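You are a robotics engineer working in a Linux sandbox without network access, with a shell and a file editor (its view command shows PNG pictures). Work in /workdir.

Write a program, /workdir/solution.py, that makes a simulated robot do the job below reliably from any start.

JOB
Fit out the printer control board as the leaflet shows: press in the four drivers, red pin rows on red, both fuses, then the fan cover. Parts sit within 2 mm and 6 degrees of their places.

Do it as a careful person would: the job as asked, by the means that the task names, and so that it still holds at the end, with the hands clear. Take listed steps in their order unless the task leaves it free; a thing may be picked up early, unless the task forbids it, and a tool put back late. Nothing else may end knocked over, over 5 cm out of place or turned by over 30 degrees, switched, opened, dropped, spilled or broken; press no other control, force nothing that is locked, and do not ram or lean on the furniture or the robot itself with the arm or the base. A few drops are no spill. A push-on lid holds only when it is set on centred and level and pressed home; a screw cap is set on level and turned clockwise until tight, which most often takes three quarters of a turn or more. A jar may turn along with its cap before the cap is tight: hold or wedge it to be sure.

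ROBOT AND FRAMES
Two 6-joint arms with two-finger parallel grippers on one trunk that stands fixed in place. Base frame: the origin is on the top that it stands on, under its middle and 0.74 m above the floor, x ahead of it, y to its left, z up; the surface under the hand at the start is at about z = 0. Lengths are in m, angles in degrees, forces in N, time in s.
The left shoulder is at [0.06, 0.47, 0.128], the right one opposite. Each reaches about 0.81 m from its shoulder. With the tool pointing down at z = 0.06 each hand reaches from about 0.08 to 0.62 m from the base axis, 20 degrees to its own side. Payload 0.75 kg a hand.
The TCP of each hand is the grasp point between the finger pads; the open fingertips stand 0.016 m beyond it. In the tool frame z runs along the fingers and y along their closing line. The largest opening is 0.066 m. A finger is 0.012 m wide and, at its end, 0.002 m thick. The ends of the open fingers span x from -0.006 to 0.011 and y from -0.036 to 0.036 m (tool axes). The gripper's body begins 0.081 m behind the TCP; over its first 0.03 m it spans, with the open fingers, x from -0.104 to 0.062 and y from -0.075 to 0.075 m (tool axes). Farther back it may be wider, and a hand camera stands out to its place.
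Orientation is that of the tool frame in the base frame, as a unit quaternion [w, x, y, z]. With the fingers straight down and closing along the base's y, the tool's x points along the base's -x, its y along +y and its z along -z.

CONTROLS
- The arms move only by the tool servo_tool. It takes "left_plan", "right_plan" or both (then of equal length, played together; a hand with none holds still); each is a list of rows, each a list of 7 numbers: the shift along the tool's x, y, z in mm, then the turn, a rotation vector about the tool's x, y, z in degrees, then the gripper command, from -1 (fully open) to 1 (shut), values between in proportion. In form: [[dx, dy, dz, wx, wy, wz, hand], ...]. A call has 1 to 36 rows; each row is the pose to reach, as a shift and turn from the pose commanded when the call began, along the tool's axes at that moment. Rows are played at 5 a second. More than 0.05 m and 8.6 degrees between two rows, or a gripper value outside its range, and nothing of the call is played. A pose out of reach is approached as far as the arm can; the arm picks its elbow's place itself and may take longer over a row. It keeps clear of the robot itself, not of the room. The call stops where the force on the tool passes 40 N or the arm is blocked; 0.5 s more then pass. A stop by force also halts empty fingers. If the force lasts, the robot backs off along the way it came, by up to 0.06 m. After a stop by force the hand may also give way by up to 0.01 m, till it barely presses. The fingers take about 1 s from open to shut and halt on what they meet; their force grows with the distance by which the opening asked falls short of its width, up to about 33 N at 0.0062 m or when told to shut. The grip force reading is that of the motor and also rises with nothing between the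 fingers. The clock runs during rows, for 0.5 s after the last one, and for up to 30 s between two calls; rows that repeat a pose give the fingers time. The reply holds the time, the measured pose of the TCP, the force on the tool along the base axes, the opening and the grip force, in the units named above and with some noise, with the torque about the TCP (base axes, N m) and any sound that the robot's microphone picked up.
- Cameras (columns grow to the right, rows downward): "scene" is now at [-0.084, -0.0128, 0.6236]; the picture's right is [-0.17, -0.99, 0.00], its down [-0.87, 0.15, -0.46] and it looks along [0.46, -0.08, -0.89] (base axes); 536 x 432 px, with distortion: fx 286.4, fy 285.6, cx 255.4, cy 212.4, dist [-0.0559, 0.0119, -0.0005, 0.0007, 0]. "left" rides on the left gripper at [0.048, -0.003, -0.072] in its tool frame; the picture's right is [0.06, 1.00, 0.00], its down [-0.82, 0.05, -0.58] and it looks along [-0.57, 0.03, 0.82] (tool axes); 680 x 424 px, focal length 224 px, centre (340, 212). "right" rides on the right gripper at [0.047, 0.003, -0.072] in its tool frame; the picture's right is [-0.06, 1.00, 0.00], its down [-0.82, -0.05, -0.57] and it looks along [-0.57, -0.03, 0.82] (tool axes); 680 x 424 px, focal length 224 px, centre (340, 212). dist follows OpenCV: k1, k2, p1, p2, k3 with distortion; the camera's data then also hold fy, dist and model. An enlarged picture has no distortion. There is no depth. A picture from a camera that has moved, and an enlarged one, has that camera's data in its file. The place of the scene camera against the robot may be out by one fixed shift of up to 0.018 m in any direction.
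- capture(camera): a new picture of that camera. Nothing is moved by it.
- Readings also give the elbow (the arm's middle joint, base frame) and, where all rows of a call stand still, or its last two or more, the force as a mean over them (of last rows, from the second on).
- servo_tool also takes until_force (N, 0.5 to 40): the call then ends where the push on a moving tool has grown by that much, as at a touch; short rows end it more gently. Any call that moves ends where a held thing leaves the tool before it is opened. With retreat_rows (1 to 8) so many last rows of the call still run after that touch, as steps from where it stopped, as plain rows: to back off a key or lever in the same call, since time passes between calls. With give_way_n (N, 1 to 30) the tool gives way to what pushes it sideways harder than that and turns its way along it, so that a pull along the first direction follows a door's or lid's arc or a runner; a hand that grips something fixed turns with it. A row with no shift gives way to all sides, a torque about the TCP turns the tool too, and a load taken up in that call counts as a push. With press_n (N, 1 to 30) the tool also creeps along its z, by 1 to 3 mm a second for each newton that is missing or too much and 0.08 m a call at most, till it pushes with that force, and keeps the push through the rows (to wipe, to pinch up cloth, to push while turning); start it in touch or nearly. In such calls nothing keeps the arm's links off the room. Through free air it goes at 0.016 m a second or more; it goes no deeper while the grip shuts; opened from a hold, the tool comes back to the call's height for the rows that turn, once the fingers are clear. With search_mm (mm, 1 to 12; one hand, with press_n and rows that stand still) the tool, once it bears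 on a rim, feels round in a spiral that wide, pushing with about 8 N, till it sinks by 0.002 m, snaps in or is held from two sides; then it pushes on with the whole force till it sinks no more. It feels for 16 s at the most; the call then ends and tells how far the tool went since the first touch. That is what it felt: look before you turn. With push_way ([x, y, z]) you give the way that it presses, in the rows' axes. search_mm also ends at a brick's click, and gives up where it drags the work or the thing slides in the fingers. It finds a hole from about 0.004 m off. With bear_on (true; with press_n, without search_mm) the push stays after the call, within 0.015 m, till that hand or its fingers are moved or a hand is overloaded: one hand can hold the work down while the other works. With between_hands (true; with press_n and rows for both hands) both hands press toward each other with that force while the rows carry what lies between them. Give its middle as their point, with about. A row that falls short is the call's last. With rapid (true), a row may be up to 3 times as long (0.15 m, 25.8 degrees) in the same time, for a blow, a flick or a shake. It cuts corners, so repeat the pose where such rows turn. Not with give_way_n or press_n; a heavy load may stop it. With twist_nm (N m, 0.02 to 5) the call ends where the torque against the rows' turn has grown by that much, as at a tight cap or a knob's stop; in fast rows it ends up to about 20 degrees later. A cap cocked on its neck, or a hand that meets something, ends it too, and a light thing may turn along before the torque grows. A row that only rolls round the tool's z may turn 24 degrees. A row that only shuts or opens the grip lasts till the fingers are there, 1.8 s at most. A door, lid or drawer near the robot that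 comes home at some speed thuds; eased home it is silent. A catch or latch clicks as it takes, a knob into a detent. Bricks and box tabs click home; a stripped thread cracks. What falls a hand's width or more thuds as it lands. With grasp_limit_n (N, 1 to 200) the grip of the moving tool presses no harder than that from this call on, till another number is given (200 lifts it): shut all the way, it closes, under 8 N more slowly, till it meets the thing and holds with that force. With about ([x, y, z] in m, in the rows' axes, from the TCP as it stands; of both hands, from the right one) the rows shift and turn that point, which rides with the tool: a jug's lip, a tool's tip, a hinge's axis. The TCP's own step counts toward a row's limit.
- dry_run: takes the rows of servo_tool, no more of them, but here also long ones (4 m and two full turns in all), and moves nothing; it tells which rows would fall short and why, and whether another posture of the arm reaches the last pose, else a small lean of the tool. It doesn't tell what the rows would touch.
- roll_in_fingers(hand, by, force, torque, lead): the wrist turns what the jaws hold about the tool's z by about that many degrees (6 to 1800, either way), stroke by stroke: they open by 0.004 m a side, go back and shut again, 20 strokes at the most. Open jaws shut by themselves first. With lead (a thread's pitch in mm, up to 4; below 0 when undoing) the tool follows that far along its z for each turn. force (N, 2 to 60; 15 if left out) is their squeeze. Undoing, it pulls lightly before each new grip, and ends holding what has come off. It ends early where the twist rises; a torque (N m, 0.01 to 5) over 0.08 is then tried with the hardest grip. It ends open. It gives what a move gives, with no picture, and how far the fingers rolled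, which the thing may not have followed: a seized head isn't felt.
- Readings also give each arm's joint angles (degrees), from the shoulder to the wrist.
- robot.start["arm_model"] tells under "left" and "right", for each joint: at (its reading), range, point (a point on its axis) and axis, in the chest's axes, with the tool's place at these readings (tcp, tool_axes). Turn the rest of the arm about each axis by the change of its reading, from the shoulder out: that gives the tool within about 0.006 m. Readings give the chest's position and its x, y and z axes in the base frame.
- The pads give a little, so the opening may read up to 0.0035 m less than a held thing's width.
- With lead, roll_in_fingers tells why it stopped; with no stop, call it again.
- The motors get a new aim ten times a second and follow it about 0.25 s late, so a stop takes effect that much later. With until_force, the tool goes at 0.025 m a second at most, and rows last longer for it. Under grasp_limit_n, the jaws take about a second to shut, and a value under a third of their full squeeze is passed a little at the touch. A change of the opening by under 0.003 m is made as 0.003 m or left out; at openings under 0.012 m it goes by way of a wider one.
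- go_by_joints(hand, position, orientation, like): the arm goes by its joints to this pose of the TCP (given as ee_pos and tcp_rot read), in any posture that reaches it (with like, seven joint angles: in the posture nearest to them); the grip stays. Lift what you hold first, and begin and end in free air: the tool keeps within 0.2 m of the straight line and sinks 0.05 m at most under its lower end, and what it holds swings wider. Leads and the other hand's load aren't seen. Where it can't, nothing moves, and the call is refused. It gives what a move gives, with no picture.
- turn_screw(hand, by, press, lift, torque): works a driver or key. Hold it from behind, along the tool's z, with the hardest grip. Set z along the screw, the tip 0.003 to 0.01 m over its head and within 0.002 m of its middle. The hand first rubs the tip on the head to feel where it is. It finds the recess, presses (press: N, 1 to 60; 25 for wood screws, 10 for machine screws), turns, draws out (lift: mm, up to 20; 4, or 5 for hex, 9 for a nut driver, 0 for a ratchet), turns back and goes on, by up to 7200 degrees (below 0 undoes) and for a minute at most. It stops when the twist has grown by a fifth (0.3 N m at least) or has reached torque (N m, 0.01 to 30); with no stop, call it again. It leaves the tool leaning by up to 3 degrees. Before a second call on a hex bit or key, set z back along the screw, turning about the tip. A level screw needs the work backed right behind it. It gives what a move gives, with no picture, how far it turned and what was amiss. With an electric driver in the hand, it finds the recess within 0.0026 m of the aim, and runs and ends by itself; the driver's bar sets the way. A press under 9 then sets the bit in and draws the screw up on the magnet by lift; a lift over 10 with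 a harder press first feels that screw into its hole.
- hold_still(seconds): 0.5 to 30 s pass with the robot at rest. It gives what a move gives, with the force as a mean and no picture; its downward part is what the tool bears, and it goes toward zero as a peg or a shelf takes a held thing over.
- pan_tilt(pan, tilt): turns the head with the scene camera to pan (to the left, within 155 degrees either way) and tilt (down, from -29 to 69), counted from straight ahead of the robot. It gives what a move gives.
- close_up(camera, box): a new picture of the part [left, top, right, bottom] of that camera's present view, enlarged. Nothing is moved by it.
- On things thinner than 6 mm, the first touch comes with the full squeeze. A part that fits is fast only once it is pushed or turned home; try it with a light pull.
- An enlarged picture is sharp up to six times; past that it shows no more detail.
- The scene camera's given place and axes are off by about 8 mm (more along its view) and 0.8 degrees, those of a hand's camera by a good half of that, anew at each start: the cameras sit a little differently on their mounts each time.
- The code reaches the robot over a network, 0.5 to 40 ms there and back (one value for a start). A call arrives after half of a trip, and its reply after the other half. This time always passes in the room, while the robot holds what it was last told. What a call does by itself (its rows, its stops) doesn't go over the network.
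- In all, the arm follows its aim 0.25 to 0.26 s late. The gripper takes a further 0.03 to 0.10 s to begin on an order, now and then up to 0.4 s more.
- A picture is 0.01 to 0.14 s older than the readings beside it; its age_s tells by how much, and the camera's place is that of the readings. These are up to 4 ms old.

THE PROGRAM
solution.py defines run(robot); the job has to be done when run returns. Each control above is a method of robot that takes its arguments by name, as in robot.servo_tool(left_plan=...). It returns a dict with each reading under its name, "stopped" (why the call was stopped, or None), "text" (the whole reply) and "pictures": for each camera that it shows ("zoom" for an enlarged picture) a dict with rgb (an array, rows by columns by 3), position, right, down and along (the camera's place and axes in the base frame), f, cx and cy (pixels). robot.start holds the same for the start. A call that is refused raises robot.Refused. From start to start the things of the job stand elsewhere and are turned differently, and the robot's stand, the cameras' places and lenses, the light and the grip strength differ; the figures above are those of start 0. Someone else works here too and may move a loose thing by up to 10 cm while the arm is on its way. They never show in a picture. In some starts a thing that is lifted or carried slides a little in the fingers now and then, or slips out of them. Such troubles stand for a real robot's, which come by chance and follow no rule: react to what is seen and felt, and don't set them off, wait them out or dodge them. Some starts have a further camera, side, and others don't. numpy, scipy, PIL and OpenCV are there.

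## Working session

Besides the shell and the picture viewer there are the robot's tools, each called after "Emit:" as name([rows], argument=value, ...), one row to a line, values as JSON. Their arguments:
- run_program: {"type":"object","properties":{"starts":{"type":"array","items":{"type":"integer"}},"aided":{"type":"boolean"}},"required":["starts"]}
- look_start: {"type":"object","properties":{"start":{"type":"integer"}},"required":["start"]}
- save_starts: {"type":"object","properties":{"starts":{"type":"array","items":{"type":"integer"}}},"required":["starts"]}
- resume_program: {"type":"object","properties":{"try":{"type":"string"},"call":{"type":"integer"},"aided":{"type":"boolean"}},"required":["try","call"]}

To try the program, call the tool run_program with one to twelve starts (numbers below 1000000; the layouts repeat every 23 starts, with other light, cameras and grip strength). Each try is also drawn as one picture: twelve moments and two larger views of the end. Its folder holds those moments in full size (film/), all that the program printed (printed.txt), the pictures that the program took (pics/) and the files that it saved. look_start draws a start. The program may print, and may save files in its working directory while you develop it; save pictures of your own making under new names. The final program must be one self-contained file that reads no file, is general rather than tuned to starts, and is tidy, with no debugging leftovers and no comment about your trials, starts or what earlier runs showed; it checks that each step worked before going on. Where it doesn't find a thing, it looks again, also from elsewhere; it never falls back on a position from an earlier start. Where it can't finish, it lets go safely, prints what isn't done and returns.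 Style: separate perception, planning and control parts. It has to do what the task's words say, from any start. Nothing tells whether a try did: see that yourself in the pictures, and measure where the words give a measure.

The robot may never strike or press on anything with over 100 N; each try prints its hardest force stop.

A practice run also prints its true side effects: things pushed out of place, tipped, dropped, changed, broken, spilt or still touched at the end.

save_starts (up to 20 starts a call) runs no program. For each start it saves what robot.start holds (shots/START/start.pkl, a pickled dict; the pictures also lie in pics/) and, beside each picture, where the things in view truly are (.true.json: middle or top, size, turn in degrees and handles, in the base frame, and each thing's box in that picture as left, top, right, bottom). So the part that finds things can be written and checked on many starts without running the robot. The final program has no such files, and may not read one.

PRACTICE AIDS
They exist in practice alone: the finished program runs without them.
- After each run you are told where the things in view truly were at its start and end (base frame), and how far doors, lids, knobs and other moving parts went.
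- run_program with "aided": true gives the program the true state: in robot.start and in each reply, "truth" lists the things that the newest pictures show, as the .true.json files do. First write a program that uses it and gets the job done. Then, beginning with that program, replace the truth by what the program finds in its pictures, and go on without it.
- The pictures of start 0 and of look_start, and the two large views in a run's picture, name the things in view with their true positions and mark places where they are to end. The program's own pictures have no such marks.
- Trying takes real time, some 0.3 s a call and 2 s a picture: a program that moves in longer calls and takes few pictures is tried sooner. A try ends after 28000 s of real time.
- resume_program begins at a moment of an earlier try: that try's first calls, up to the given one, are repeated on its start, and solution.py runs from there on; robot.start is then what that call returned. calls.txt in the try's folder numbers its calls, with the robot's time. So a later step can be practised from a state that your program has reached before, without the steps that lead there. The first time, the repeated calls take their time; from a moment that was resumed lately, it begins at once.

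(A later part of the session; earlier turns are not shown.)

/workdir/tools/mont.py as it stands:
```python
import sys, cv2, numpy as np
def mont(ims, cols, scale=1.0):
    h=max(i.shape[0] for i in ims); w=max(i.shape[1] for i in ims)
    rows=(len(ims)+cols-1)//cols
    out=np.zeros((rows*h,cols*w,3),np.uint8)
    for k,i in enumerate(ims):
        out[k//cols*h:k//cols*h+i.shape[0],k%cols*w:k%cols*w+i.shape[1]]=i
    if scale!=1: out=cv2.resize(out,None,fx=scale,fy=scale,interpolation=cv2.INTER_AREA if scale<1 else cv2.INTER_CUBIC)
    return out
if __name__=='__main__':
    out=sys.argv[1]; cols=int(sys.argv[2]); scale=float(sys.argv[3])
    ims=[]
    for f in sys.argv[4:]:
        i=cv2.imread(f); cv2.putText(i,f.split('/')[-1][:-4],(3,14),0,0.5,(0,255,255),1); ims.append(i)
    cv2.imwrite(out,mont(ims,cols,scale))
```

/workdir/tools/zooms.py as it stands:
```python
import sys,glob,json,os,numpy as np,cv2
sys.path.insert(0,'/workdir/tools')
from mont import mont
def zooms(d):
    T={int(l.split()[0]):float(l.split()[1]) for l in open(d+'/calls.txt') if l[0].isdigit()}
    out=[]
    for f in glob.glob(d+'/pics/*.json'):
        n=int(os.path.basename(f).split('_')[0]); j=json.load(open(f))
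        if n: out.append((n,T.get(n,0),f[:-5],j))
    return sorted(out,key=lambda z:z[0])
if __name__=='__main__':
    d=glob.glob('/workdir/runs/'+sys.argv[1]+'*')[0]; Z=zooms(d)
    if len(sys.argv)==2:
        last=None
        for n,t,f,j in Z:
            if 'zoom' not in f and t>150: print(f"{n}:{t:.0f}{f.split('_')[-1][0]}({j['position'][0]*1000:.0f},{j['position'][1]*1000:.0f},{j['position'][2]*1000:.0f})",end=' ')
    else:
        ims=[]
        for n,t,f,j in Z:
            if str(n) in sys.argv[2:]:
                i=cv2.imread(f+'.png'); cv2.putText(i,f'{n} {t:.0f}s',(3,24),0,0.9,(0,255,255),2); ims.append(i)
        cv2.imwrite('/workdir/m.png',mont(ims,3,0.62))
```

View /workdir/m.png

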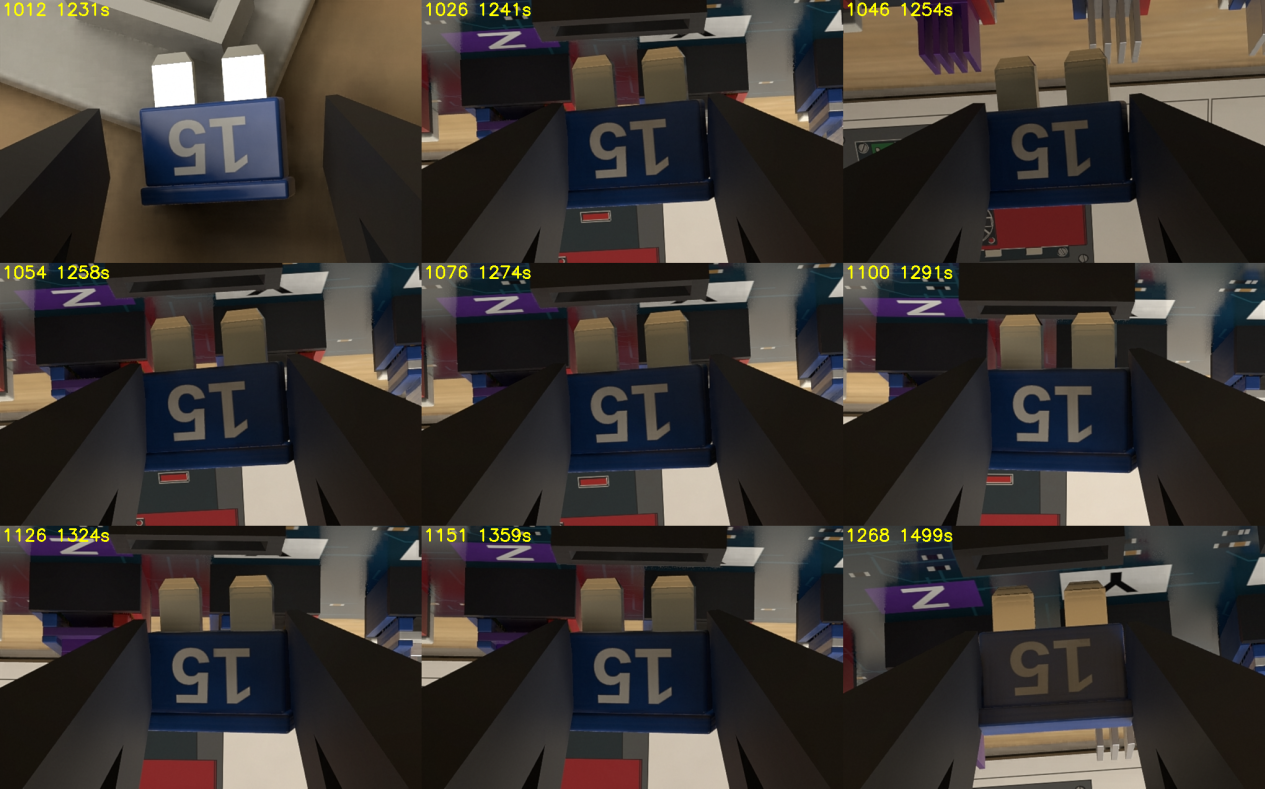

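Emit:
run_program(starts=[308,309,310,311,312,313,314,315])

```text
start 308: the program ran to its end; ended at 1312 s after 1123 calls; force stops 0; side effects: none; picture: runs/065_start308/film.png
truly, at the start (base frame, m): white motor driver middle [0.111, -0.152, 0.008], turned 112.0 degrees; white motor driver middle [0.412, -0.282, 0.008], turned 27.0 degrees; purple motor driver middle [0.209, -0.153, 0.008], turned -50.0 degrees; green motor driver middle [0.304, -0.397, 0.008], turned -35.0 degrees; red blade fuse middle [0.172, -0.076, 0.002], turned -58.0 degrees; blue blade fuse middle [0.331, 0.041, 0.002], turned -94.0 degrees; fan cover middle [0.177, 0.049, 0.024], turned -6.0 degrees; yellow air duct middle [0.364, 0.131, 0.011], turned -90.0 degrees; green air duct middle [0.42, 0.141, 0.011], turned -90.0 degrees; fuse holder middle [0.235, -0.298, 0.006], turned -90.0 degrees; fan shroud middle [0.39, 0.21, 0.023], turned -90.0 degrees; carriage front plate middle [0.27, 0.225, 0.014], turned -90.0 degrees; control board leaflet middle [0.579, -0.158, 0.133], turned -92.0 degrees; hot end middle [0.403, 0.275, 0.011], turned -90.0 degrees; wheel spacer middle [0.217, 0.349, 0.005], turned 90.0 degrees; hot end clamp middle [0.425, 0.34, 0.013], turned -90.0 degrees
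truly, at the end (base frame, m): blue blade fuse middle [0.276, -0.125, 0.022], turned -90.0 degrees; fan cover middle [0.328, -0.13, 0.034], turned -90.0 degrees; carriage back plate middle [0.31, 0.415, 0.027], turned -90.0 degrees; wheel spacer middle [0.217, 0.437, 0.005], turned 90.0 degrees; wheel spacer middle [0.217, 0.393, 0.005], turned 90.0 degrees; wheel spacer middle [0.217, 0.481, 0.005], turned 90.0 degrees; wheel spacer middle [0.217, 0.349, 0.005], turned 90.0 degrees; fuse holder middle [0.235, -0.298, 0.006], turned -90.0 degrees; carriage wheel middle [0.281, 0.55, 0.005], turned 90.0 degrees; thumb nut middle [0.337, 0.55, 0.007], turned 90.0 degrees; carriage wheel middle [0.225, 0.55, 0.005], turned 90.0 degrees; hot end fan middle [0.425, 0.415, 0.005], turned -90.0 degrees; hot end clamp middle [0.425, 0.34, 0.013], turned -90.0 degrees; fan guard middle [0.425, 0.487, 0.004], turned -90.0 degrees; thumb nut middle [0.39, 0.55, 0.007], turned 90.0 degrees; hot end middle [0.403, 0.275, 0.011], turned -90.0 degrees
Looking again: the white driver is not where it was
Looking again: the red fuse is not seen in the fingers
All parts are pressed home.

start 309: the program ran to its end; ended at 1104 s after 934 calls; force stops 0; side effects: none; picture: runs/065_start309/film.png
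truly, at the start (base frame, m): white motor driver middle [0.442, -0.047, 0.008], turned -154.0 degrees; white motor driver middle [0.091, -0.104, 0.008], turned -89.0 degrees; purple motor driver middle [0.432, -0.178, 0.008], turned -142.0 degrees; green motor driver middle [0.423, -0.25, 0.008], turned 101.0 degrees; red blade fuse middle [0.342, -0.147, 0.002], turned -28.0 degrees; blue blade fuse middle [0.265, -0.316, 0.002], turned 152.0 degrees; fan cover middle [0.248, 0.071, 0.029], turned 48.0 degrees; fuse holder middle [0.235, -0.198, 0.006], turned -90.0 degrees; yellow air duct middle [0.364, 0.231, 0.011], turned -90.0 degrees; green air duct middle [0.42, 0.241, 0.011], turned -90.0 degrees; control board leaflet middle [0.598, -0.039, 0.133], turned -88.0 degrees; fan shroud middle [0.39, 0.31, 0.023], turned -90.0 degrees; carriage front plate middle [0.27, 0.325, 0.014], turned -90.0 degrees; hot end middle [0.403, 0.375, 0.011], turned -90.0 degrees; hot end clamp middle [0.425, 0.44, 0.013], turned -90.0 degrees
truly, at the end (base frame, m): fan cover middle [0.328, -0.03, 0.034], turned 90.0 degrees; carriage front plate middle [0.27, 0.325, 0.014], turned -90.0 degrees; carriage back plate middle [0.31, 0.515, 0.027], turned -90.0 degrees; hot end middle [0.403, 0.375, 0.011], turned -90.0 degrees; hot end clamp middle [0.425, 0.44, 0.013], turned -90.0 degrees; fan shroud middle [0.39, 0.31, 0.023], turned -90.0 degrees; wheel spacer middle [0.217, 0.581, 0.005], turned 90.0 degrees; hot end fan middle [0.425, 0.515, 0.005], turned -90.0 degrees; yellow air duct middle [0.364, 0.231, 0.011], turned -90.0 degrees; fuse holder middle [0.235, -0.198, 0.006], turned -90.0 degrees; fan guard middle [0.425, 0.587, 0.004], turned -90.0 degrees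; green air duct middle [0.42, 0.241, 0.011], turned -90.0 degrees; carriage wheel middle [0.281, 0.65, 0.005], turned 90.0 degrees; carriage wheel middle [0.225, 0.65, 0.005], turned 90.0 degrees; thumb nut middle [0.337, 0.65, 0.007], turned 90.0 degrees; thumb nut middle [0.39, 0.65, 0.007], turned 90.0 degrees
All parts are pressed home.

start 310: the program ran to its end; ended at 1617 s after 1185 calls; force stops 0; side effects: none; picture: runs/065_start310/film.png
truly, at the start (base frame, m): white motor driver middle [0.443, 0.037, 0.008], turned -15.0 degrees; white motor driver middle [0.332, -0.248, 0.008], turned 2.0 degrees; purple motor driver middle [0.18, -0.122, 0.008], turned -105.0 degrees; green motor driver middle [0.312, -0.16, 0.008], turned -14.0 degrees; red blade fuse middle [0.421, -0.217, 0.002], turned -106.0 degrees; blue blade fuse middle [0.205, -0.056, 0.002], turned 33.0 degrees; fan cover middle [0.129, 0.017, 0.024], turned -105.0 degrees; fuse holder middle [0.235, -0.148, 0.006], turned -90.0 degrees; yellow air duct middle [0.364, 0.281, 0.011], turned -90.0 degrees; control board leaflet middle [0.597, 0.115, 0.133], turned -86.0 degrees; green air duct middle [0.42, 0.291, 0.011], turned -90.0 degrees; fan shroud middle [0.39, 0.36, 0.023], turned -90.0 degrees; carriage front plate middle [0.27, 0.375, 0.014], turned -90.0 degrees; hot end middle [0.403, 0.425, 0.011], turned -90.0 degrees; hot end clamp middle [0.425, 0.49, 0.013], turned -90.0 degrees
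truly, at the end (base frame, m): white motor driver middle [0.328, 0.036, 0.025], turned -90.0 degrees; white motor driver middle [0.328, 0.068, 0.025], turned -90.0 degrees; purple motor driver middle [0.328, 0.004, 0.025], turned -90.0 degrees; green motor driver middle [0.328, -0.028, 0.025], turned -90.0 degrees; red blade fuse middle [0.276, 0.065, 0.022], turned -90.0 degrees; blue blade fuse middle [0.264, -0.012, 0.021], turned -88.0 degrees; fan cover middle [0.129, 0.017, 0.024], turned -105.0 degrees; carriage front plate middle [0.27, 0.375, 0.014], turned -90.0 degrees; wheel spacer middle [0.217, 0.499, 0.005], turned 90.0 degrees; fan shroud middle [0.39, 0.36, 0.023], turned -90.0 degrees; hot end middle [0.403, 0.425, 0.011], turned -90.0 degrees; wheel spacer middle [0.217, 0.543, 0.005], turned 90.0 degrees; carriage back plate middle [0.31, 0.565, 0.027], turned -90.0 degrees; hot end clamp middle [0.425, 0.49, 0.013], turned -90.0 degrees; yellow air duct middle [0.364, 0.281, 0.011], turned -90.0 degrees; wheel spacer middle [0.217, 0.587, 0.005], turned 90.0 degrees
Looking again: the right arm stopped: stopped in row 1 (right hand): the held thing left the tool; the commanded pose is now the measured one
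Looking again: the blue fuse is not where it was
Looking again: the blue fuse is not where it was
Looking again: the blue fuse cannot be reached
Looking again: the blue fuse cannot be reached
Looking again: the blue fuse cannot be reached
Looking again: the blue fuse is not where it was
Not done: 15 A fuse, fan cover

start 311: the program ran to its end; ended at 1136 s after 944 calls; force stops 0; side effects: none; picture: runs/065_start311/film.png
truly, at the start (base frame, m): white motor driver middle [0.316, -0.26, 0.008], turned 131.0 degrees; white motor driver middle [0.138, -0.076, 0.008], turned 77.0 degrees; purple motor driver middle [0.458, -0.179, 0.008], turned -154.0 degrees; green motor driver middle [0.065, -0.12, 0.008], turned -178.0 degrees; red blade fuse middle [0.477, -0.111, 0.002], turned -79.0 degrees; blue blade fuse middle [0.181, -0.211, 0.002], turned -152.0 degrees; fan cover middle [0.271, 0.048, 0.029], turned 29.0 degrees; yellow air duct middle [0.364, 0.231, 0.011], turned -90.0 degrees; green air duct middle [0.42, 0.241, 0.011], turned -90.0 degrees; fuse holder middle [0.235, -0.198, 0.006], turned -90.0 degrees; fan shroud middle [0.39, 0.31, 0.023], turned -90.0 degrees; control board leaflet middle [0.612, -0.084, 0.133], turned -90.0 degrees; carriage front plate middle [0.27, 0.325, 0.014], turned -90.0 degrees; hot end middle [0.403, 0.375, 0.011], turned -90.0 degrees; hot end clamp middle [0.425, 0.44, 0.013], turned -90.0 degrees
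truly, at the end (base frame, m): white motor driver middle [0.328, 0.018, 0.025], turned -90.0 degrees; white motor driver middle [0.328, -0.014, 0.025], turned -90.0 degrees; purple motor driver middle [0.328, -0.046, 0.025], turned -90.0 degrees; green motor driver middle [0.328, -0.078, 0.025], turned -90.0 degrees; red blade fuse middle [0.276, 0.015, 0.022], turned -90.0 degrees; blue blade fuse middle [0.276, -0.025, 0.022], turned 90.0 degrees; fan cover middle [0.328, -0.03, 0.034], turned 90.0 degrees; wheel spacer middle [0.217, 0.449, 0.005], turned 90.0 degrees; wheel spacer middle [0.217, 0.493, 0.005], turned 90.0 degrees; carriage back plate middle [0.31, 0.515, 0.027], turned -90.0 degrees; carriage front plate middle [0.27, 0.325, 0.014], turned -90.0 degrees; wheel spacer middle [0.217, 0.537, 0.005], turned 90.0 degrees; hot end middle [0.403, 0.375, 0.011], turned -90.0 degrees; hot end clamp middle [0.425, 0.44, 0.013], turned -90.0 degrees; fan shroud middle [0.39, 0.31, 0.023], turned -90.0 degrees; wheel spacer middle [0.217, 0.581, 0.005], turned 90.0 degrees
All parts are pressed home.

start 312: the program ran to its end; ended at 1099 s after 926 calls; force stops 0; side effects: none; picture: runs/065_start312/film.png
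truly, at the start (base frame, m): white motor driver middle [0.425, -0.146, 0.008], turned -34.0 degrees; white motor driver middle [0.363, -0.191, 0.008], turned 135.0 degrees; green motor driver middle [0.416, -0.085, 0.008], turned 71.0 degrees; blue blade fuse middle [0.249, 0.123, 0.002], turned 62.0 degrees; fan cover middle [0.419, 0.032, 0.024], turned 131.0 degrees; fuse holder middle [0.235, -0.198, 0.006], turned -90.0 degrees; yellow air duct middle [0.364, 0.231, 0.011], turned -90.0 degrees; green air duct middle [0.42, 0.241, 0.011], turned -90.0 degrees; carriage front plate middle [0.27, 0.325, 0.014], turned -90.0 degrees; fan shroud middle [0.39, 0.31, 0.023], turned -90.0 degrees; control board leaflet middle [0.623, -0.024, 0.133], turned -91.0 degrees; hot end middle [0.403, 0.375, 0.011], turned -90.0 degrees
truly, at the end (base frame, m): white motor driver middle [0.328, -0.014, 0.025], turned -90.0 degrees; white motor driver middle [0.328, 0.018, 0.025], turned -90.0 degrees; purple motor driver middle [0.328, -0.046, 0.025], turned -90.0 degrees; green motor driver middle [0.328, -0.078, 0.025], turned -90.0 degrees; fan cover middle [0.328, -0.03, 0.034], turned 90.0 degrees; carriage front plate middle [0.27, 0.325, 0.014], turned -90.0 degrees; carriage back plate middle [0.31, 0.515, 0.027], turned -90.0 degrees; fuse holder middle [0.235, -0.198, 0.006], turned -90.0 degrees; green air duct middle [0.42, 0.241, 0.011], turned -90.0 degrees; print head leaflet middle [0.619, 0.515, 0.133], turned -90.0 degrees
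All parts are pressed home.

start 313: the program ran to its end; ended at 1102 s after 958 calls; force stops 0; side effects: none; picture: runs/065_start313/film.png
truly, at the start (base frame, m): white motor driver middle [0.279, -0.215, 0.008], turned 95.0 degrees; white motor driver middle [0.425, -0.19, 0.008], turned 66.0 degrees; purple motor driver middle [0.326, 0.165, 0.008], turned 35.0 degrees; green motor driver middle [0.42, -0.073, 0.008], turned -56.0 degrees; red blade fuse middle [0.183, -0.073, 0.002], turned 162.0 degrees; blue blade fuse middle [0.431, 0.092, 0.002], turned -48.0 degrees; fan cover middle [0.128, 0.133, 0.024], turned -65.0 degrees; fuse holder middle [0.235, -0.148, 0.006], turned -90.0 degrees; yellow air duct middle [0.364, 0.281, 0.011], turned -90.0 degrees; green air duct middle [0.42, 0.291, 0.011], turned -90.0 degrees; fan shroud middle [0.39, 0.36, 0.023], turned -90.0 degrees; carriage front plate middle [0.27, 0.375, 0.014], turned -90.0 degrees; control board leaflet middle [0.608, -0.034, 0.133], turned -88.0 degrees; hot end middle [0.403, 0.425, 0.011], turned -90.0 degrees; hot end clamp middle [0.425, 0.49, 0.013], turned -90.0 degrees; wheel spacer middle [0.217, 0.499, 0.005], turned 90.0 degrees
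truly, at the end (base frame, m): red blade fuse middle [0.276, 0.065, 0.022], turned -90.0 degrees; blue blade fuse middle [0.276, 0.025, 0.022], turned 90.0 degrees; fan cover middle [0.328, 0.02, 0.034], turned 90.0 degrees; carriage front plate middle [0.27, 0.375, 0.014], turned -90.0 degrees; wheel spacer middle [0.217, 0.499, 0.005], turned 90.0 degrees; fan shroud middle [0.39, 0.36, 0.023], turned -90.0 degrees; hot end middle [0.403, 0.425, 0.011], turned -90.0 degrees; wheel spacer middle [0.217, 0.543, 0.005], turned 90.0 degrees; carriage back plate middle [0.31, 0.565, 0.027], turned -90.0 degrees; yellow air duct middle [0.364, 0.281, 0.011], turned -90.0 degrees; hot end clamp middle [0.425, 0.49, 0.013], turned -90.0 degrees; wheel spacer middle [0.217, 0.587, 0.005], turned 90.0 degrees; green air duct middle [0.42, 0.291, 0.011], turned -90.0 degrees; hot end fan middle [0.425, 0.565, 0.005], turned -90.0 degrees; wheel spacer middle [0.217, 0.631, 0.005], turned 90.0 degrees; fan guard middle [0.425, 0.637, 0.004], turned -90.0 degrees
Looking again: the left arm stopped: stopped in row 6 (left hand): the held thing left the tool; the commanded pose is now the measured one
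All parts are pressed home.

start 314: the program ran to its end; ended at 1120 s after 895 calls; force stops 0; side effects: none; picture: runs/065_start314/film.png
truly, at the start (base frame, m): white motor driver middle [0.085, -0.079, 0.008], turned -68.0 degrees; white motor driver middle [0.189, 0.098, 0.008], turned 112.0 degrees; purple motor driver middle [0.431, 0.014, 0.008], turned -170.0 degrees; green motor driver middle [0.238, -0.263, 0.008], turned -72.0 degrees; red blade fuse middle [0.328, -0.175, 0.002], turned -99.0 degrees; blue blade fuse middle [0.174, -0.014, 0.002], turned -10.0 degrees; fan cover middle [0.304, 0.179, 0.024], turned -7.0 degrees; fuse holder middle [0.235, -0.148, 0.006], turned -90.0 degrees; yellow air duct middle [0.364, 0.281, 0.011], turned -90.0 degrees; green air duct middle [0.42, 0.291, 0.011], turned -90.0 degrees; control board leaflet middle [0.578, -0.083, 0.133], turned -87.0 degrees; fan shroud middle [0.39, 0.36, 0.023], turned -90.0 degrees; carriage front plate middle [0.27, 0.375, 0.014], turned -90.0 degrees; hot end middle [0.403, 0.425, 0.011], turned -90.0 degrees; hot end clamp middle [0.425, 0.49, 0.013], turned -90.0 degrees; wheel spacer middle [0.217, 0.499, 0.005], turned 90.0 degrees
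truly, at the end (base frame, m): red blade fuse middle [0.276, 0.065, 0.022], turned 90.0 degrees; blue blade fuse middle [0.276, 0.025, 0.022], turned 89.0 degrees; fan cover middle [0.328, 0.02, 0.034], turned -90.0 degrees; carriage front plate middle [0.27, 0.375, 0.014], turned -90.0 degrees; wheel spacer middle [0.217, 0.499, 0.005], turned 90.0 degrees; fan shroud middle [0.39, 0.36, 0.023], turned -90.0 degrees; hot end middle [0.403, 0.425, 0.011], turned -90.0 degrees; wheel spacer middle [0.217, 0.543, 0.005], turned 90.0 degrees; carriage back plate middle [0.31, 0.565, 0.027], turned -90.0 degrees; yellow air duct middle [0.364, 0.281, 0.011], turned -90.0 degrees; hot end clamp middle [0.425, 0.49, 0.013], turned -90.0 degrees; wheel spacer middle [0.217, 0.587, 0.005], turned 90.0 degrees; green air duct middle [0.42, 0.291, 0.011], turned -90.0 degrees; hot end fan middle [0.425, 0.565, 0.005], turned -90.0 degrees; wheel spacer middle [0.217, 0.631, 0.005], turned 90.0 degrees; fan guard middle [0.425, 0.637, 0.004], turned -90.0 degrees
Looking again: the white driver is not where it was
All parts are pressed home.

start 315: the program ran to its end; ended at 1119 s after 939 calls; force stops 0; side effects: none; picture: runs/065_start315/film.png
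truly, at the start (base frame, m): white motor driver middle [0.177, -0.151, 0.008], turned 96.0 degrees; white motor driver middle [0.327, -0.183, 0.008], turned 49.0 degrees; purple motor driver middle [0.197, -0.036, 0.008], turned -135.0 degrees; green motor driver middle [0.392, -0.094, 0.008], turned -134.0 degrees; red blade fuse middle [0.216, 0.141, 0.002], turned -121.0 degrees; blue blade fuse middle [0.416, -0.152, 0.002], turned -83.0 degrees; fan cover middle [0.401, 0.163, 0.024], turned 166.0 degrees; yellow air duct middle [0.364, 0.281, 0.011], turned -90.0 degrees; green air duct middle [0.42, 0.291, 0.011], turned -90.0 degrees; fuse holder middle [0.235, -0.148, 0.006], turned -90.0 degrees; fan shroud middle [0.39, 0.36, 0.023], turned -90.0 degrees; carriage front plate middle [0.27, 0.375, 0.014], turned -90.0 degrees; hot end middle [0.403, 0.425, 0.011], turned -90.0 degrees; hot end clamp middle [0.425, 0.49, 0.013], turned -90.0 degrees; control board leaflet middle [0.622, 0.022, 0.133], turned -88.0 degrees; wheel spacer middle [0.217, 0.499, 0.005], turned 90.0 degrees
truly, at the end (base frame, m): red blade fuse middle [0.276, 0.065, 0.022], turned 90.0 degrees; blue blade fuse middle [0.276, 0.025, 0.022], turned 90.0 degrees; fan cover middle [0.328, 0.02, 0.034], turned 90.0 degrees; carriage front plate middle [0.27, 0.375, 0.014], turned -90.0 degrees; wheel spacer middle [0.217, 0.499, 0.005], turned 90.0 degrees; fan shroud middle [0.39, 0.36, 0.023], turned -90.0 degrees; hot end middle [0.403, 0.425, 0.011], turned -90.0 degrees; wheel spacer middle [0.217, 0.543, 0.005], turned 90.0 degrees; carriage back plate middle [0.31, 0.565, 0.027], turned -90.0 degrees; hot end clamp middle [0.425, 0.49, 0.013], turned -90.0 degrees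; yellow air duct middle [0.364, 0.281, 0.011], turned -90.0 degrees; wheel spacer middle [0.217, 0.587, 0.005], turned 90.0 degrees; green air duct middle [0.42, 0.291, 0.011], turned -90.0 degrees; hot end fan middle [0.425, 0.565, 0.005], turned -90.0 degrees; wheel spacer middle [0.217, 0.631, 0.005], turned 90.0 degrees; fan guard middle [0.425, 0.637, 0.004], turned -90.0 degrees
Looking again: the white driver is not where it was
All parts are pressed home.
```

```bash
cd /workdir && python3 tools/zooms.py 065_start310 | tr ' ' '\n' | awk -F: '$1>700' | tr '\n' ' '
```

```text
704:864l(369,64,59) 716:884l(368,64,53) 728:892l(316,63,167) 751:911l(315,66,166) 758:919r(228,-79,149) 770:936r(226,-78,102) 775:946r(226,-77,148) 779:949r(180,28,104) 784:953r(179,28,68) 797:973r(178,29,64) 811:1019r(285,-174,270) 813:1022r(287,-303,269) 815:1022r(285,-434,270) 817:1026r(366,-267,271) 819:1026r(288,-266,278) 821:1028r(158,-136,281) 826:1032l(286,151,267) 828:1037l(288,290,269) 832:1043l(365,110,267) 836:1050l(286,113,272) 839:1054l(154,-28,275) 843:1060l(277,14,191) 856:1088l(275,-65,142) 863:1095l(287,149,267) 865:1098l(290,290,267) 869:1100l(365,110,267) 873:1110l(287,111,272) 875:1112l(154,-29,274) 881:1121r(286,-176,271) 883:1123r(284,-306,269) 885:1124r(285,-433,270) 887:1128r(366,-267,273) 889:1135r(289,-265,281) 891:1135r(159,-136,278) 897:1157l(277,13,190) 901:1159l(160,-23,87) 908:1179l(286,149,270) 910:1180l(287,289,269) 914:1184l(364,110,266) 918:1188l(287,112,273) 920:1189l(155,-28,274) 926:1192r(286,-176,269) 928:1196r(286,-304,272) 930:1198r(285,-434,269) 932:1211r(366,-266,272) 934:1216r(289,-266,278) 937:1218r(158,-137,280) 942:1223l(277,15,189) 946:1225l(160,-23,79) 954:1243l(157,-28,36) 962:1257l(282,-19,154) 978:1276l(285,-22,116) 988:1290r(288,-7,164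) 999:1320r(290,-9,124) 1012:1340r(287,-174,269) 1014:1342r(287,-304,270) 1016:1348r(286,-434,268) 1018:1350r(365,-267,273) 1020:1353r(287,-265,278) 1022:1357r(158,-135,279) 1026:1361l(286,150,267) 1028:1365l(289,290,268) 1032:1372l(366,111,266) 1036:1376l(286,111,272) 1039:1376l(152,-30,276) 1043:1381l(277,14,190) 1050:1390r(164,-9,82) 1061:1411r(164,-11,41) 1073:1418r(286,-175,270) 1075:1428r(286,-305,269) 1077:1428r(284,-434,267) 1079:1445r(364,-267,273) 1081:1445r(288,-267,280) 1083:1448r(159,-135,278) 1087:1452l(286,149,267) 1089:1453l(289,290,268) 1093:1458l(366,110,267) 1097:1473l(284,111,272) 1100:1476l(152,-28,274) 1105:1481l(276,14,190) 1133:1520l(307,72,183) 1137:1534l(278,-22,153) 1146:1546l(277,-21,118) 1155:1563l(158,-26,88) 1166:1572l(160,-28,52) 1176:1603r(291,-9,161) 
```

```bash
cd /workdir && python3 tools/zooms.py 065_start310 785 798 799 857 902 947 955 963 979 989 1000 1051 1062 1138 1147 1156 1167 1177 && python3 -c "
import cv2; i=cv2.imread('m.png'); print(i.shape)"
```

```text
(1577, 1265, 3)
```

View /workdir/m.png

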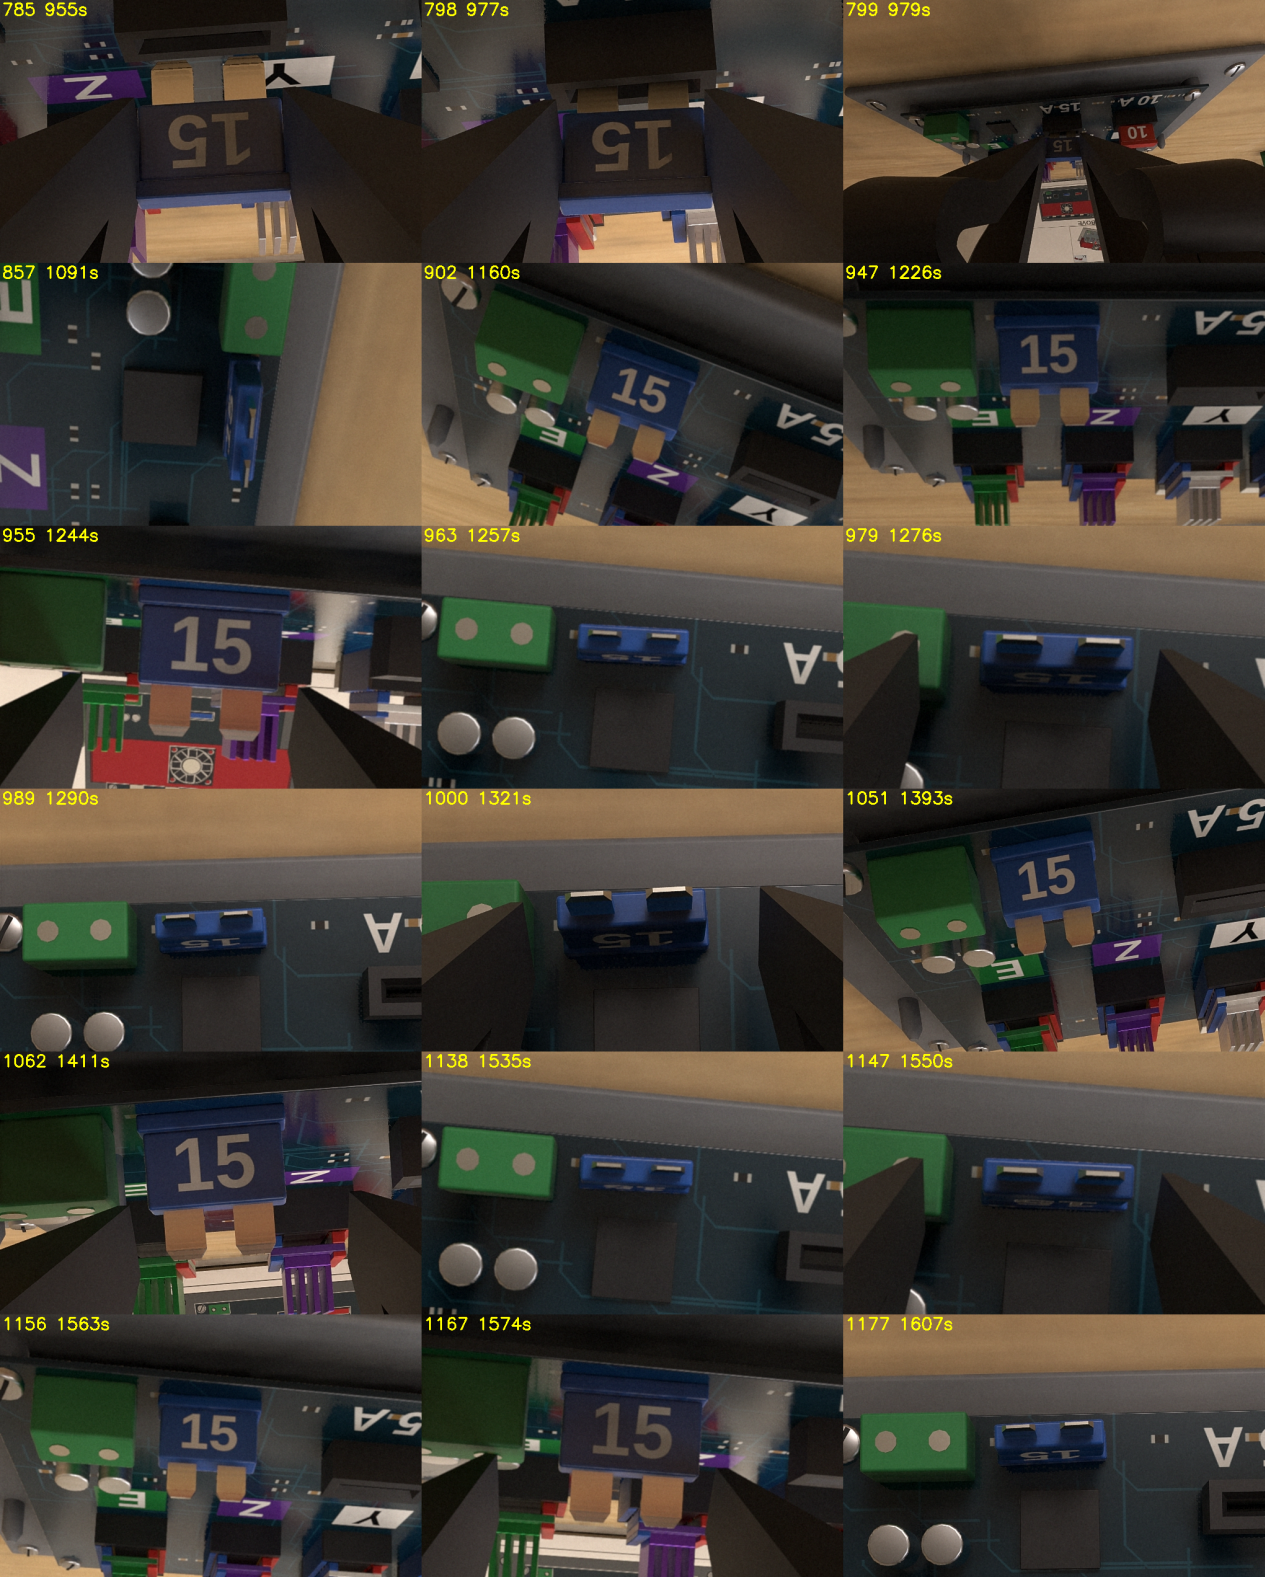

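```bash
cd /workdir && sed -n '783,812p' runs/065_start310/calls.txt | tr '\n' ';'; python3 tools/zooms.py 065_start310 771 776 780 785 786 787 798 799 800; cat tools/home.py; for r in 059 060 063; do python3 tools/home.py $r; done | cut -c1-200
```

```text
783 953.1 s close_up;784 953.2 s close_up;785 955.4 s servo_tool;786 955.4 s capture;787 955.5 s close_up;788 958.2 s servo_tool;789 958.2 s capture;790 958.3 s close_up;791 959.1 s close_up;792 967.3 s servo_tool;793 967.4 s capture;794 967.4 s close_up;795 967.6 s close_up;796 970.0 s close_up;797 973.2 s close_up;798 976.6 s close_up;799 978.6 s close_up;800 982.0 s close_up;801 985.8 s close_up;802 985.9 s close_up;803 1007.3 s servo_tool;804 1009.1 s servo_tool;805 1009.1 s capture;806 1009.2 s close_up;807 1010.2 s servo_tool;808 1011.1 s servo_tool;809 1011.9 s servo_tool;810 1012.9 s servo_tool;811 1019.3 s servo_tool;812 1019.3 s capture;import sys,glob,re
for d in sorted(glob.glob(f'/workdir/runs/{sys.argv[1]}*')):
    L=open(d+'/notes.txt').read().splitlines(); out=[]; arm='?'
    for l in L:
        if ' cost ' in l: arm=l.split()[1][0]+l.split()[2][-1]+' '+l.split()[4].split('>')[1]
        if l.startswith('after'):
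            v=[float(x) for x in re.findall(r'-?\d+\.?\d*',l)]; out.append(f'{arm}:({v[0]:.1f},{v[1]:.1f},{v[2]:.1f};{v[4]:.0f})')
        if l.startswith('HOME'):
            v=[float(x) for x in re.findall(r'-?\d+\.?\d*',l)]; out[-1]=out[-1].split('>')[0]+f">{v[0]:.0f}{'S' if 'True' in l else 'x'}({v[1]:.1f},{v[3]:.1f})"
    print(d[-3:],' '.join(out))
206 r0 44:(-1.1,0.2,5.8;2) r0 44:(-1.1,-0.2,4.4;1)>5S(0.1,-2.8) r0 44:(-1.6,-0.5,6.1;1) r0 44:(-1.5,0.1,4.7;0)>7S(-4.7,-5.0)
208 r0 44:(0.2,-0.1,4.3;-1)>5S(-1.5,-3.5) r0 52:(0.3,0.0,3.7;-1)>7S(-2.2,-4.4)
209 r0 44:(-0.7,0.1,3.1;1)>7S(-2.6,-3.8) r0 44:(-0.3,0.1,4.4;1)>7S(-2.0,-4.5)
210 r0 56:(1.3,0.1,3.8;-0)>7S(-4.5,-5.1) r0 44:(-1.3,-0.2,4.5;-1)>9S(-7.4,-7.3)
211 l0 56:(-0.1,0.1,5.4;0)>9x(8.5,-9.7) l0 48:(0.0,-1.0,5.7;-0) l0 48:(-1.5,1.1,0.6;0)>11x(1.0,-0.4) l0 24:(-0.6,-0.2,4.7;-0)>11x(-1.7,-2.1) l0 24:(-0.8,0.1,4.9;0)>11x(-1.3,-2.4) l0 24:(-0.2,0.2,5.0;2
212 r0 44:(-0.4,0.1,5.0;-1)>7S(-2.5,-4.8) r0 44:(0.1,-0.3,5.2;0)>7S(-2.8,-4.7)
213 r0 44:(-0.9,-0.1,4.3;1)>7S(-4.3,-4.5) r0 52:(-1.1,-0.2,5.4;1)>7S(-2.6,-6.1)
214 r0 44:(0.7,-0.1,4.9;0)>7S(-1.6,-5.8) r0 44:(0.2,-0.3,4.5;0)>7S(-2.5,-5.5)
215 r0 44:(-0.5,0.0,5.1;1)>9S(-5.8,-6.5) r0 56:(-0.8,-0.3,4.3;1)>7S(-2.6,-5.5)
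216 r0 44:(-0.4,-0.1,3.9;1)>5S(-0.9,-2.7) r0 44:(-0.6,-0.0,3.9;1)>7S(-1.5,-3.6)
217 r0 44:(-1.1,-0.1,3.6;2)>7S(-1.0,-3.8) r0 44:(-0.9,0.0,4.1;2)>7S(-0.3,-4.0)
218 l0 52:(-0.5,0.2,5.4;0)>9x(8.9,-6.4) l0 44:(-0.7,-0.4,6.0;-5) l0 44:(1.0,-1.3,0.8;-0) l0 44:(1.3,-0.1,1.2;-1)>15x(0.8,-1.4) l0 44:(-0.3,-0.2,6.7;-5) l0 56:(-0.7,-0.6,5.1;0)>7x(6.6,-4.2) l0 48:(0.9,
219 r0 48:(1.2,-0.1,4.9;-1)>7S(-3.5,-5.3) r0 44:(0.3,0.1,4.1;4)>7x(-5.0,-4.6) r0 44:(-0.8,0.8,4.9;1)>11x(-6.3,-4.7) r0 44:(0.5,0.2,4.8;-1)>5S(0.1,-4.8)
220 r0 44:(0.8,0.4,4.0;-1)>7S(-2.8,-4.1) l0 44:(-0.6,-0.1,5.3;1)>7S(-2.5,-5.3)
221 l0 56:(0.5,0.5,5.4;-1)>7S(1.6,-6.2) l0 56:(2.9,1.0,1.9;-0) l0 56:(-1.6,-0.3,4.9;-0)>7S(-1.3,-4.9)
222 r0 44:(-0.5,0.0,4.8;1)>7S(-0.9,-5.2) r0 44:(0.8,-0.1,4.7;-2)>7S(-3.7,-4.4)
236 r0 44:(0.5,-0.1,3.5;-1)>7S(-1.6,-3.5) r0 44:(-0.6,0.2,5.3;1)>7S(-4.3,-5.1)
232 r0 44:(-0.2,-0.1,4.3;0)>7S(-1.0,-4.2) l0 44:(-1.2,0.1,5.0;2)>7S(-1.9,-4.7)
234 l0 56:(1.0,-0.1,3.4;-1)>5S(0.1,-3.2) r0 44:(-0.2,0.8,3.3;-1)>5S(-1.5,-3.3)
235 r0 44:(0.1,0.4,5.0;0)>7S(-1.7,-4.9) r0 44:(0.3,0.4,4.5;1)>7S(-2.4,-4.7)
241 r0 44:(1.5,0.4,4.3;-0)>7S(-2.8,-5.0)
242 l0 44:(-0.3,-0.1,3.7;-1)>5S(0.0,-3.6) r0 44:(-0.3,-0.0,5.2;-1)>9S(-3.5,-5.4)
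244 l0 56:(0.0,0.2,5.2;1)>7S(0.0,-5.2) l0 56:(0.7,0.2,4.8;-1)>5S(-0.2,-3.5)
245 r0 44:(0.5,0.4,4.2;-2)>7S(-0.6,-3.8) r0 44:(1.6,0.3,4.0;-7)>5S(-0.3,-2.4)
259 r0 44:(0.0,0.0,5.1;2)>7S(-1.2,-4.0) r0 44:(-0.5,0.2,4.9;1)>7S(-3.0,-4.8)
```

View /workdir/m.png

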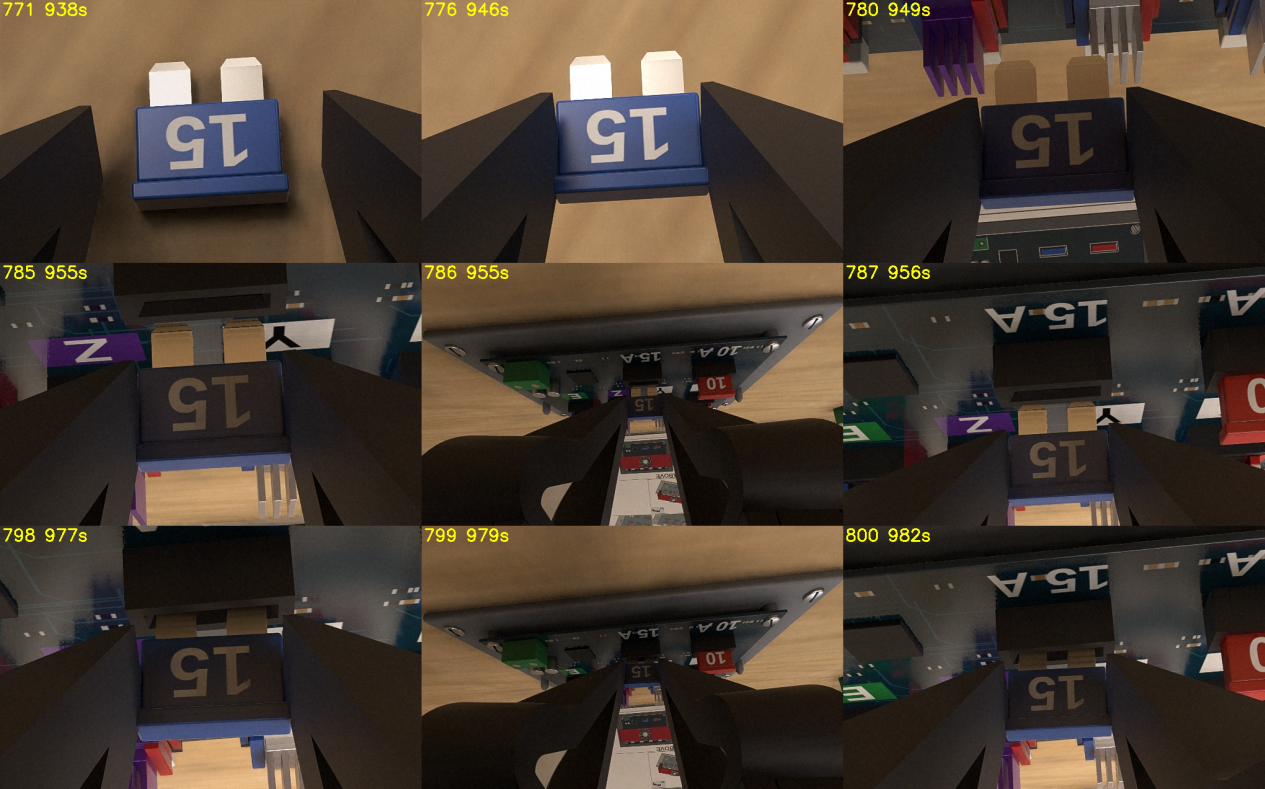

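```bash
cd /workdir && sed -n '715,775p' runs/065_start310/calls.txt | sed 's/servo_tool/S/;s/close_up/Z/;s/capture/C/;s/ s / /' | tr '\n' ';'
```

```text
715 883.2 S;716 883.9 S;717 884.7 S;718 885.4 S;719 886.2 S;720 886.9 S;721 887.7 S;722 887.7 C;723 887.8 Z;724 888.6 S;725 889.8 S;726 892.0 S;727 892.0 C;728 892.0 Z;729 898.0 S;730 898.1 C;731 898.1 Z;732 899.0 Z;733 899.1 Z;734 901.8 S;735 901.9 C;736 901.9 Z;737 902.9 Z;738 902.9 Z;739 903.9 S;740 904.6 S;741 905.4 S;742 906.1 S;743 906.9 S;744 907.6 S;745 908.5 S;746 909.2 S;747 910.1 S;748 910.1 C;749 910.1 Z;750 911.1 Z;751 911.2 Z;752 912.2 S;753 913.0 S;754 913.8 S;755 915.3 S;756 916.1 go_by_joints;757 916.8 S;758 918.6 S;759 919.3 S;760 920.3 S;761 924.9 S;762 924.9 C;763 927.2 S;764 927.2 C;765 929.5 S;766 929.6 C;767 933.7 S;768 933.7 C;769 935.8 S;770 935.8 C;771 938.3 S;772 938.3 C;773 941.6 S;774 942.4 go_by_joints;775 946.4 S;
```

```bash
cd /workdir; ls -la exp | awk '{print $5,$9}' | tr '\n' ';'; for f in exp/fus*.py; do echo "== $f"; head -c 1500 $f; done
```

```text
 ;4096 .;4096 ..;570 back.py;566 body.py;1854 calib.py;4119 common.py;747 drop.py;1007 drop2.py;1510 dry.py;43 e1.py;833 e2.py;637 e3.py;1308 e4.py;366 e5.py;1546 e6.py;1522 e7.py;1566 e8.py;416 full.py;2007 fuse.py;716 joints.py;1257 joints2.py;1172 joints3.py;1364 noise.py;718 rel.py;997 rel_v.py;708498 res2.py;182 resume.py;1189 settle.py;599 skew.py;1536 views.py;1518 views2.py;== exp/fuse.py
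def _truth(robot,side,name):
    r=robot.capture(camera=side)
    t=[x for x in r['truth'] if name in x['name'] and 'blade' in x['name']]
    return (np.array(t[0]['centre'])*1000,t[0]['tilt']) if t else (None,None)
_rng=np.random.default_rng(int(time.time()*1000)%100000)
def _insert(self,move):
    arm,thing,model=move.arm,move.thing,move.thing.model
    for n in range(12):
        offset=np.array([_rng.uniform(-1,1),0])*MM
        seat,snaps=self.aim_at_seat(move,offset),arm.snaps
        if seat is not None:
            st=lambda s: apply(inverse(s)@arm.tool,move.foot)*1000+Z*6.5
            arm.feel_down(move.foot,seat[2,3]-model.lead_in+model.catch-1*MM,1.5*MM,1.2)
            K=[st(seat)]; plan=[(3,),(3,5),(3,5,7),(3,5,7,9)][_rng.integers(4)]; q=arm.q
            for f in plan:
                if K[-1][2]>5.8 and f>5: break
                arm.lean(arm.q,move.foot,f); K.append(st(seat))
            h0=move.held; seen=self.true_seat(self.check_hold(move),move.end)
            V=st(seen); R=np.degrees(rotvec(inverse(seen)@arm.tool@move.held))
            line=f"X off {offset[0]*1000:.1f} F{plan[len(K)-2]} kin {np.array(K)[:,2]} x{K[-1][0]:.1f} vis {V} rot {R} slid {gap(h0,move.held)[0]*1000:.1f}/{gap(h0,move.held)[1]:.0f} snap {arm.snaps>snaps} held {_truth(arm.robot,arm.side,model.colour)}"
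            if V[2]<5.2:
                arm.grip(move.grasps.opening); a=_truth(arm.robot,arm.side,model.colour); arm.robot.hold_still(seconds=15); b=_truth(arm.robot,arm.side,model.
```

```bash
cd /workdir && cat exp/drop.py exp/drop2.py; cat tools/brief.py | head -30
```

```text
_insert=Job.insert
DROPPED={}
TIMES={'white driver':2,'purple driver':2,'green driver':3,'red fuse':3,'blue fuse':3,'fan cover':2}
TROUBLES=10
_rng=np.random.default_rng(int(time.time()*1000)%100000)
def _drop(self,move):
    name=move.thing.model.name
    if DROPPED.get(name,0)<TIMES[name]:
        DROPPED[name]=DROPPED.get(name,0)+1
        arm=move.arm
        spot=apply(self.scene.board,[_rng.uniform(-0.035,0.035),_rng.uniform(-0.05,0.05),0.0])
        shift=(spot-apply(arm.tool@move.held,move.thing.model.shape.middle))*[1,1,0]
        try: arm.line(shifted(arm.tool,shift))
        except Interrupted: pass
        arm.grip(arm.WIDEST); arm.grip(0)
        note('DROPPED',name,shift*1000)
    return _insert(self,move)
Job.insert=_drop
_bring=Job.bring
DROPPED={}
TIMES={'white driver':2,'purple driver':1,'green driver':1,'red fuse':2,'blue fuse':2,'fan cover':2}
_rng=np.random.default_rng(int(time.time()*1000)%100000)
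def _drop(self,move,place):
    name=move.thing.model.name
    if DROPPED.get(name,0)<TIMES[name] and place is move.end and (move.seating or _rng.random()<0.4):
        DROPPED[name]=DROPPED.get(name,0)+1
        arm=move.arm
        way=plan_way(arm,self.scene.relief(),shifted(place@inverse(move.held),Z*RISE),apply(move.held,move.thing.model.shape.corners))
        qs=[arm.q]+way; dense=np.vstack([np.linspace(a,b,int(np.abs(b-a).max()/0.03)+2) for a,b in zip(qs,qs[1:])])
        k=_rng.integers(1,len(dense))
        arm.follow(list(dense[:k:4])+[dense[k]])
        self.last_site=place[:3,3]
        note('DROPPED',name,apply(arm.tool@move.held,move.thing.model.shape.middle)*1000)
        arm.grip(arm.WIDEST); arm.grip(0)
        raise Interrupted('test drop')
    return _bring(self,move,place)
Job.bring=_drop
import sys,glob,re
for run in sys.argv[1:]:
    for d in sorted(glob.glob(f'/workdir/runs/{run}*')):
        try: L=open(d+'/notes.txt').read().splitlines()
        except: print(d,'no notes'); continue
        picks=sum(l.startswith('pick miss') for l in L); ins=[l for l in L if l.startswith('insert')]
        done=[l for l in L if l.startswith('DONE')]
        print('==',d.split('/')[-1],'picks',picks,'inserts',len(ins),'presses',sum(l.startswith('press') for l in L),'done',len(done),done[-1].split()[-1] if done else '', 'doubts',sum(l.startswith('doubt') for l in L))
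        for i,l in enumerate(L):
            if l.startswith('TROUBLE') or l.startswith('PICK'):
                j=max([k for k in range(i) if ' cost ' in L[k] or L[k].startswith('DONE')] or [0])
                print('  ',i+1,l.replace('; the commanded pose is now the measured one','')[:130],'|',L[j][:90],'|',L[i-1][:12])
            elif l.startswith('survey [\''): print('  ',i+1,l[:l.index(']')+1])
```

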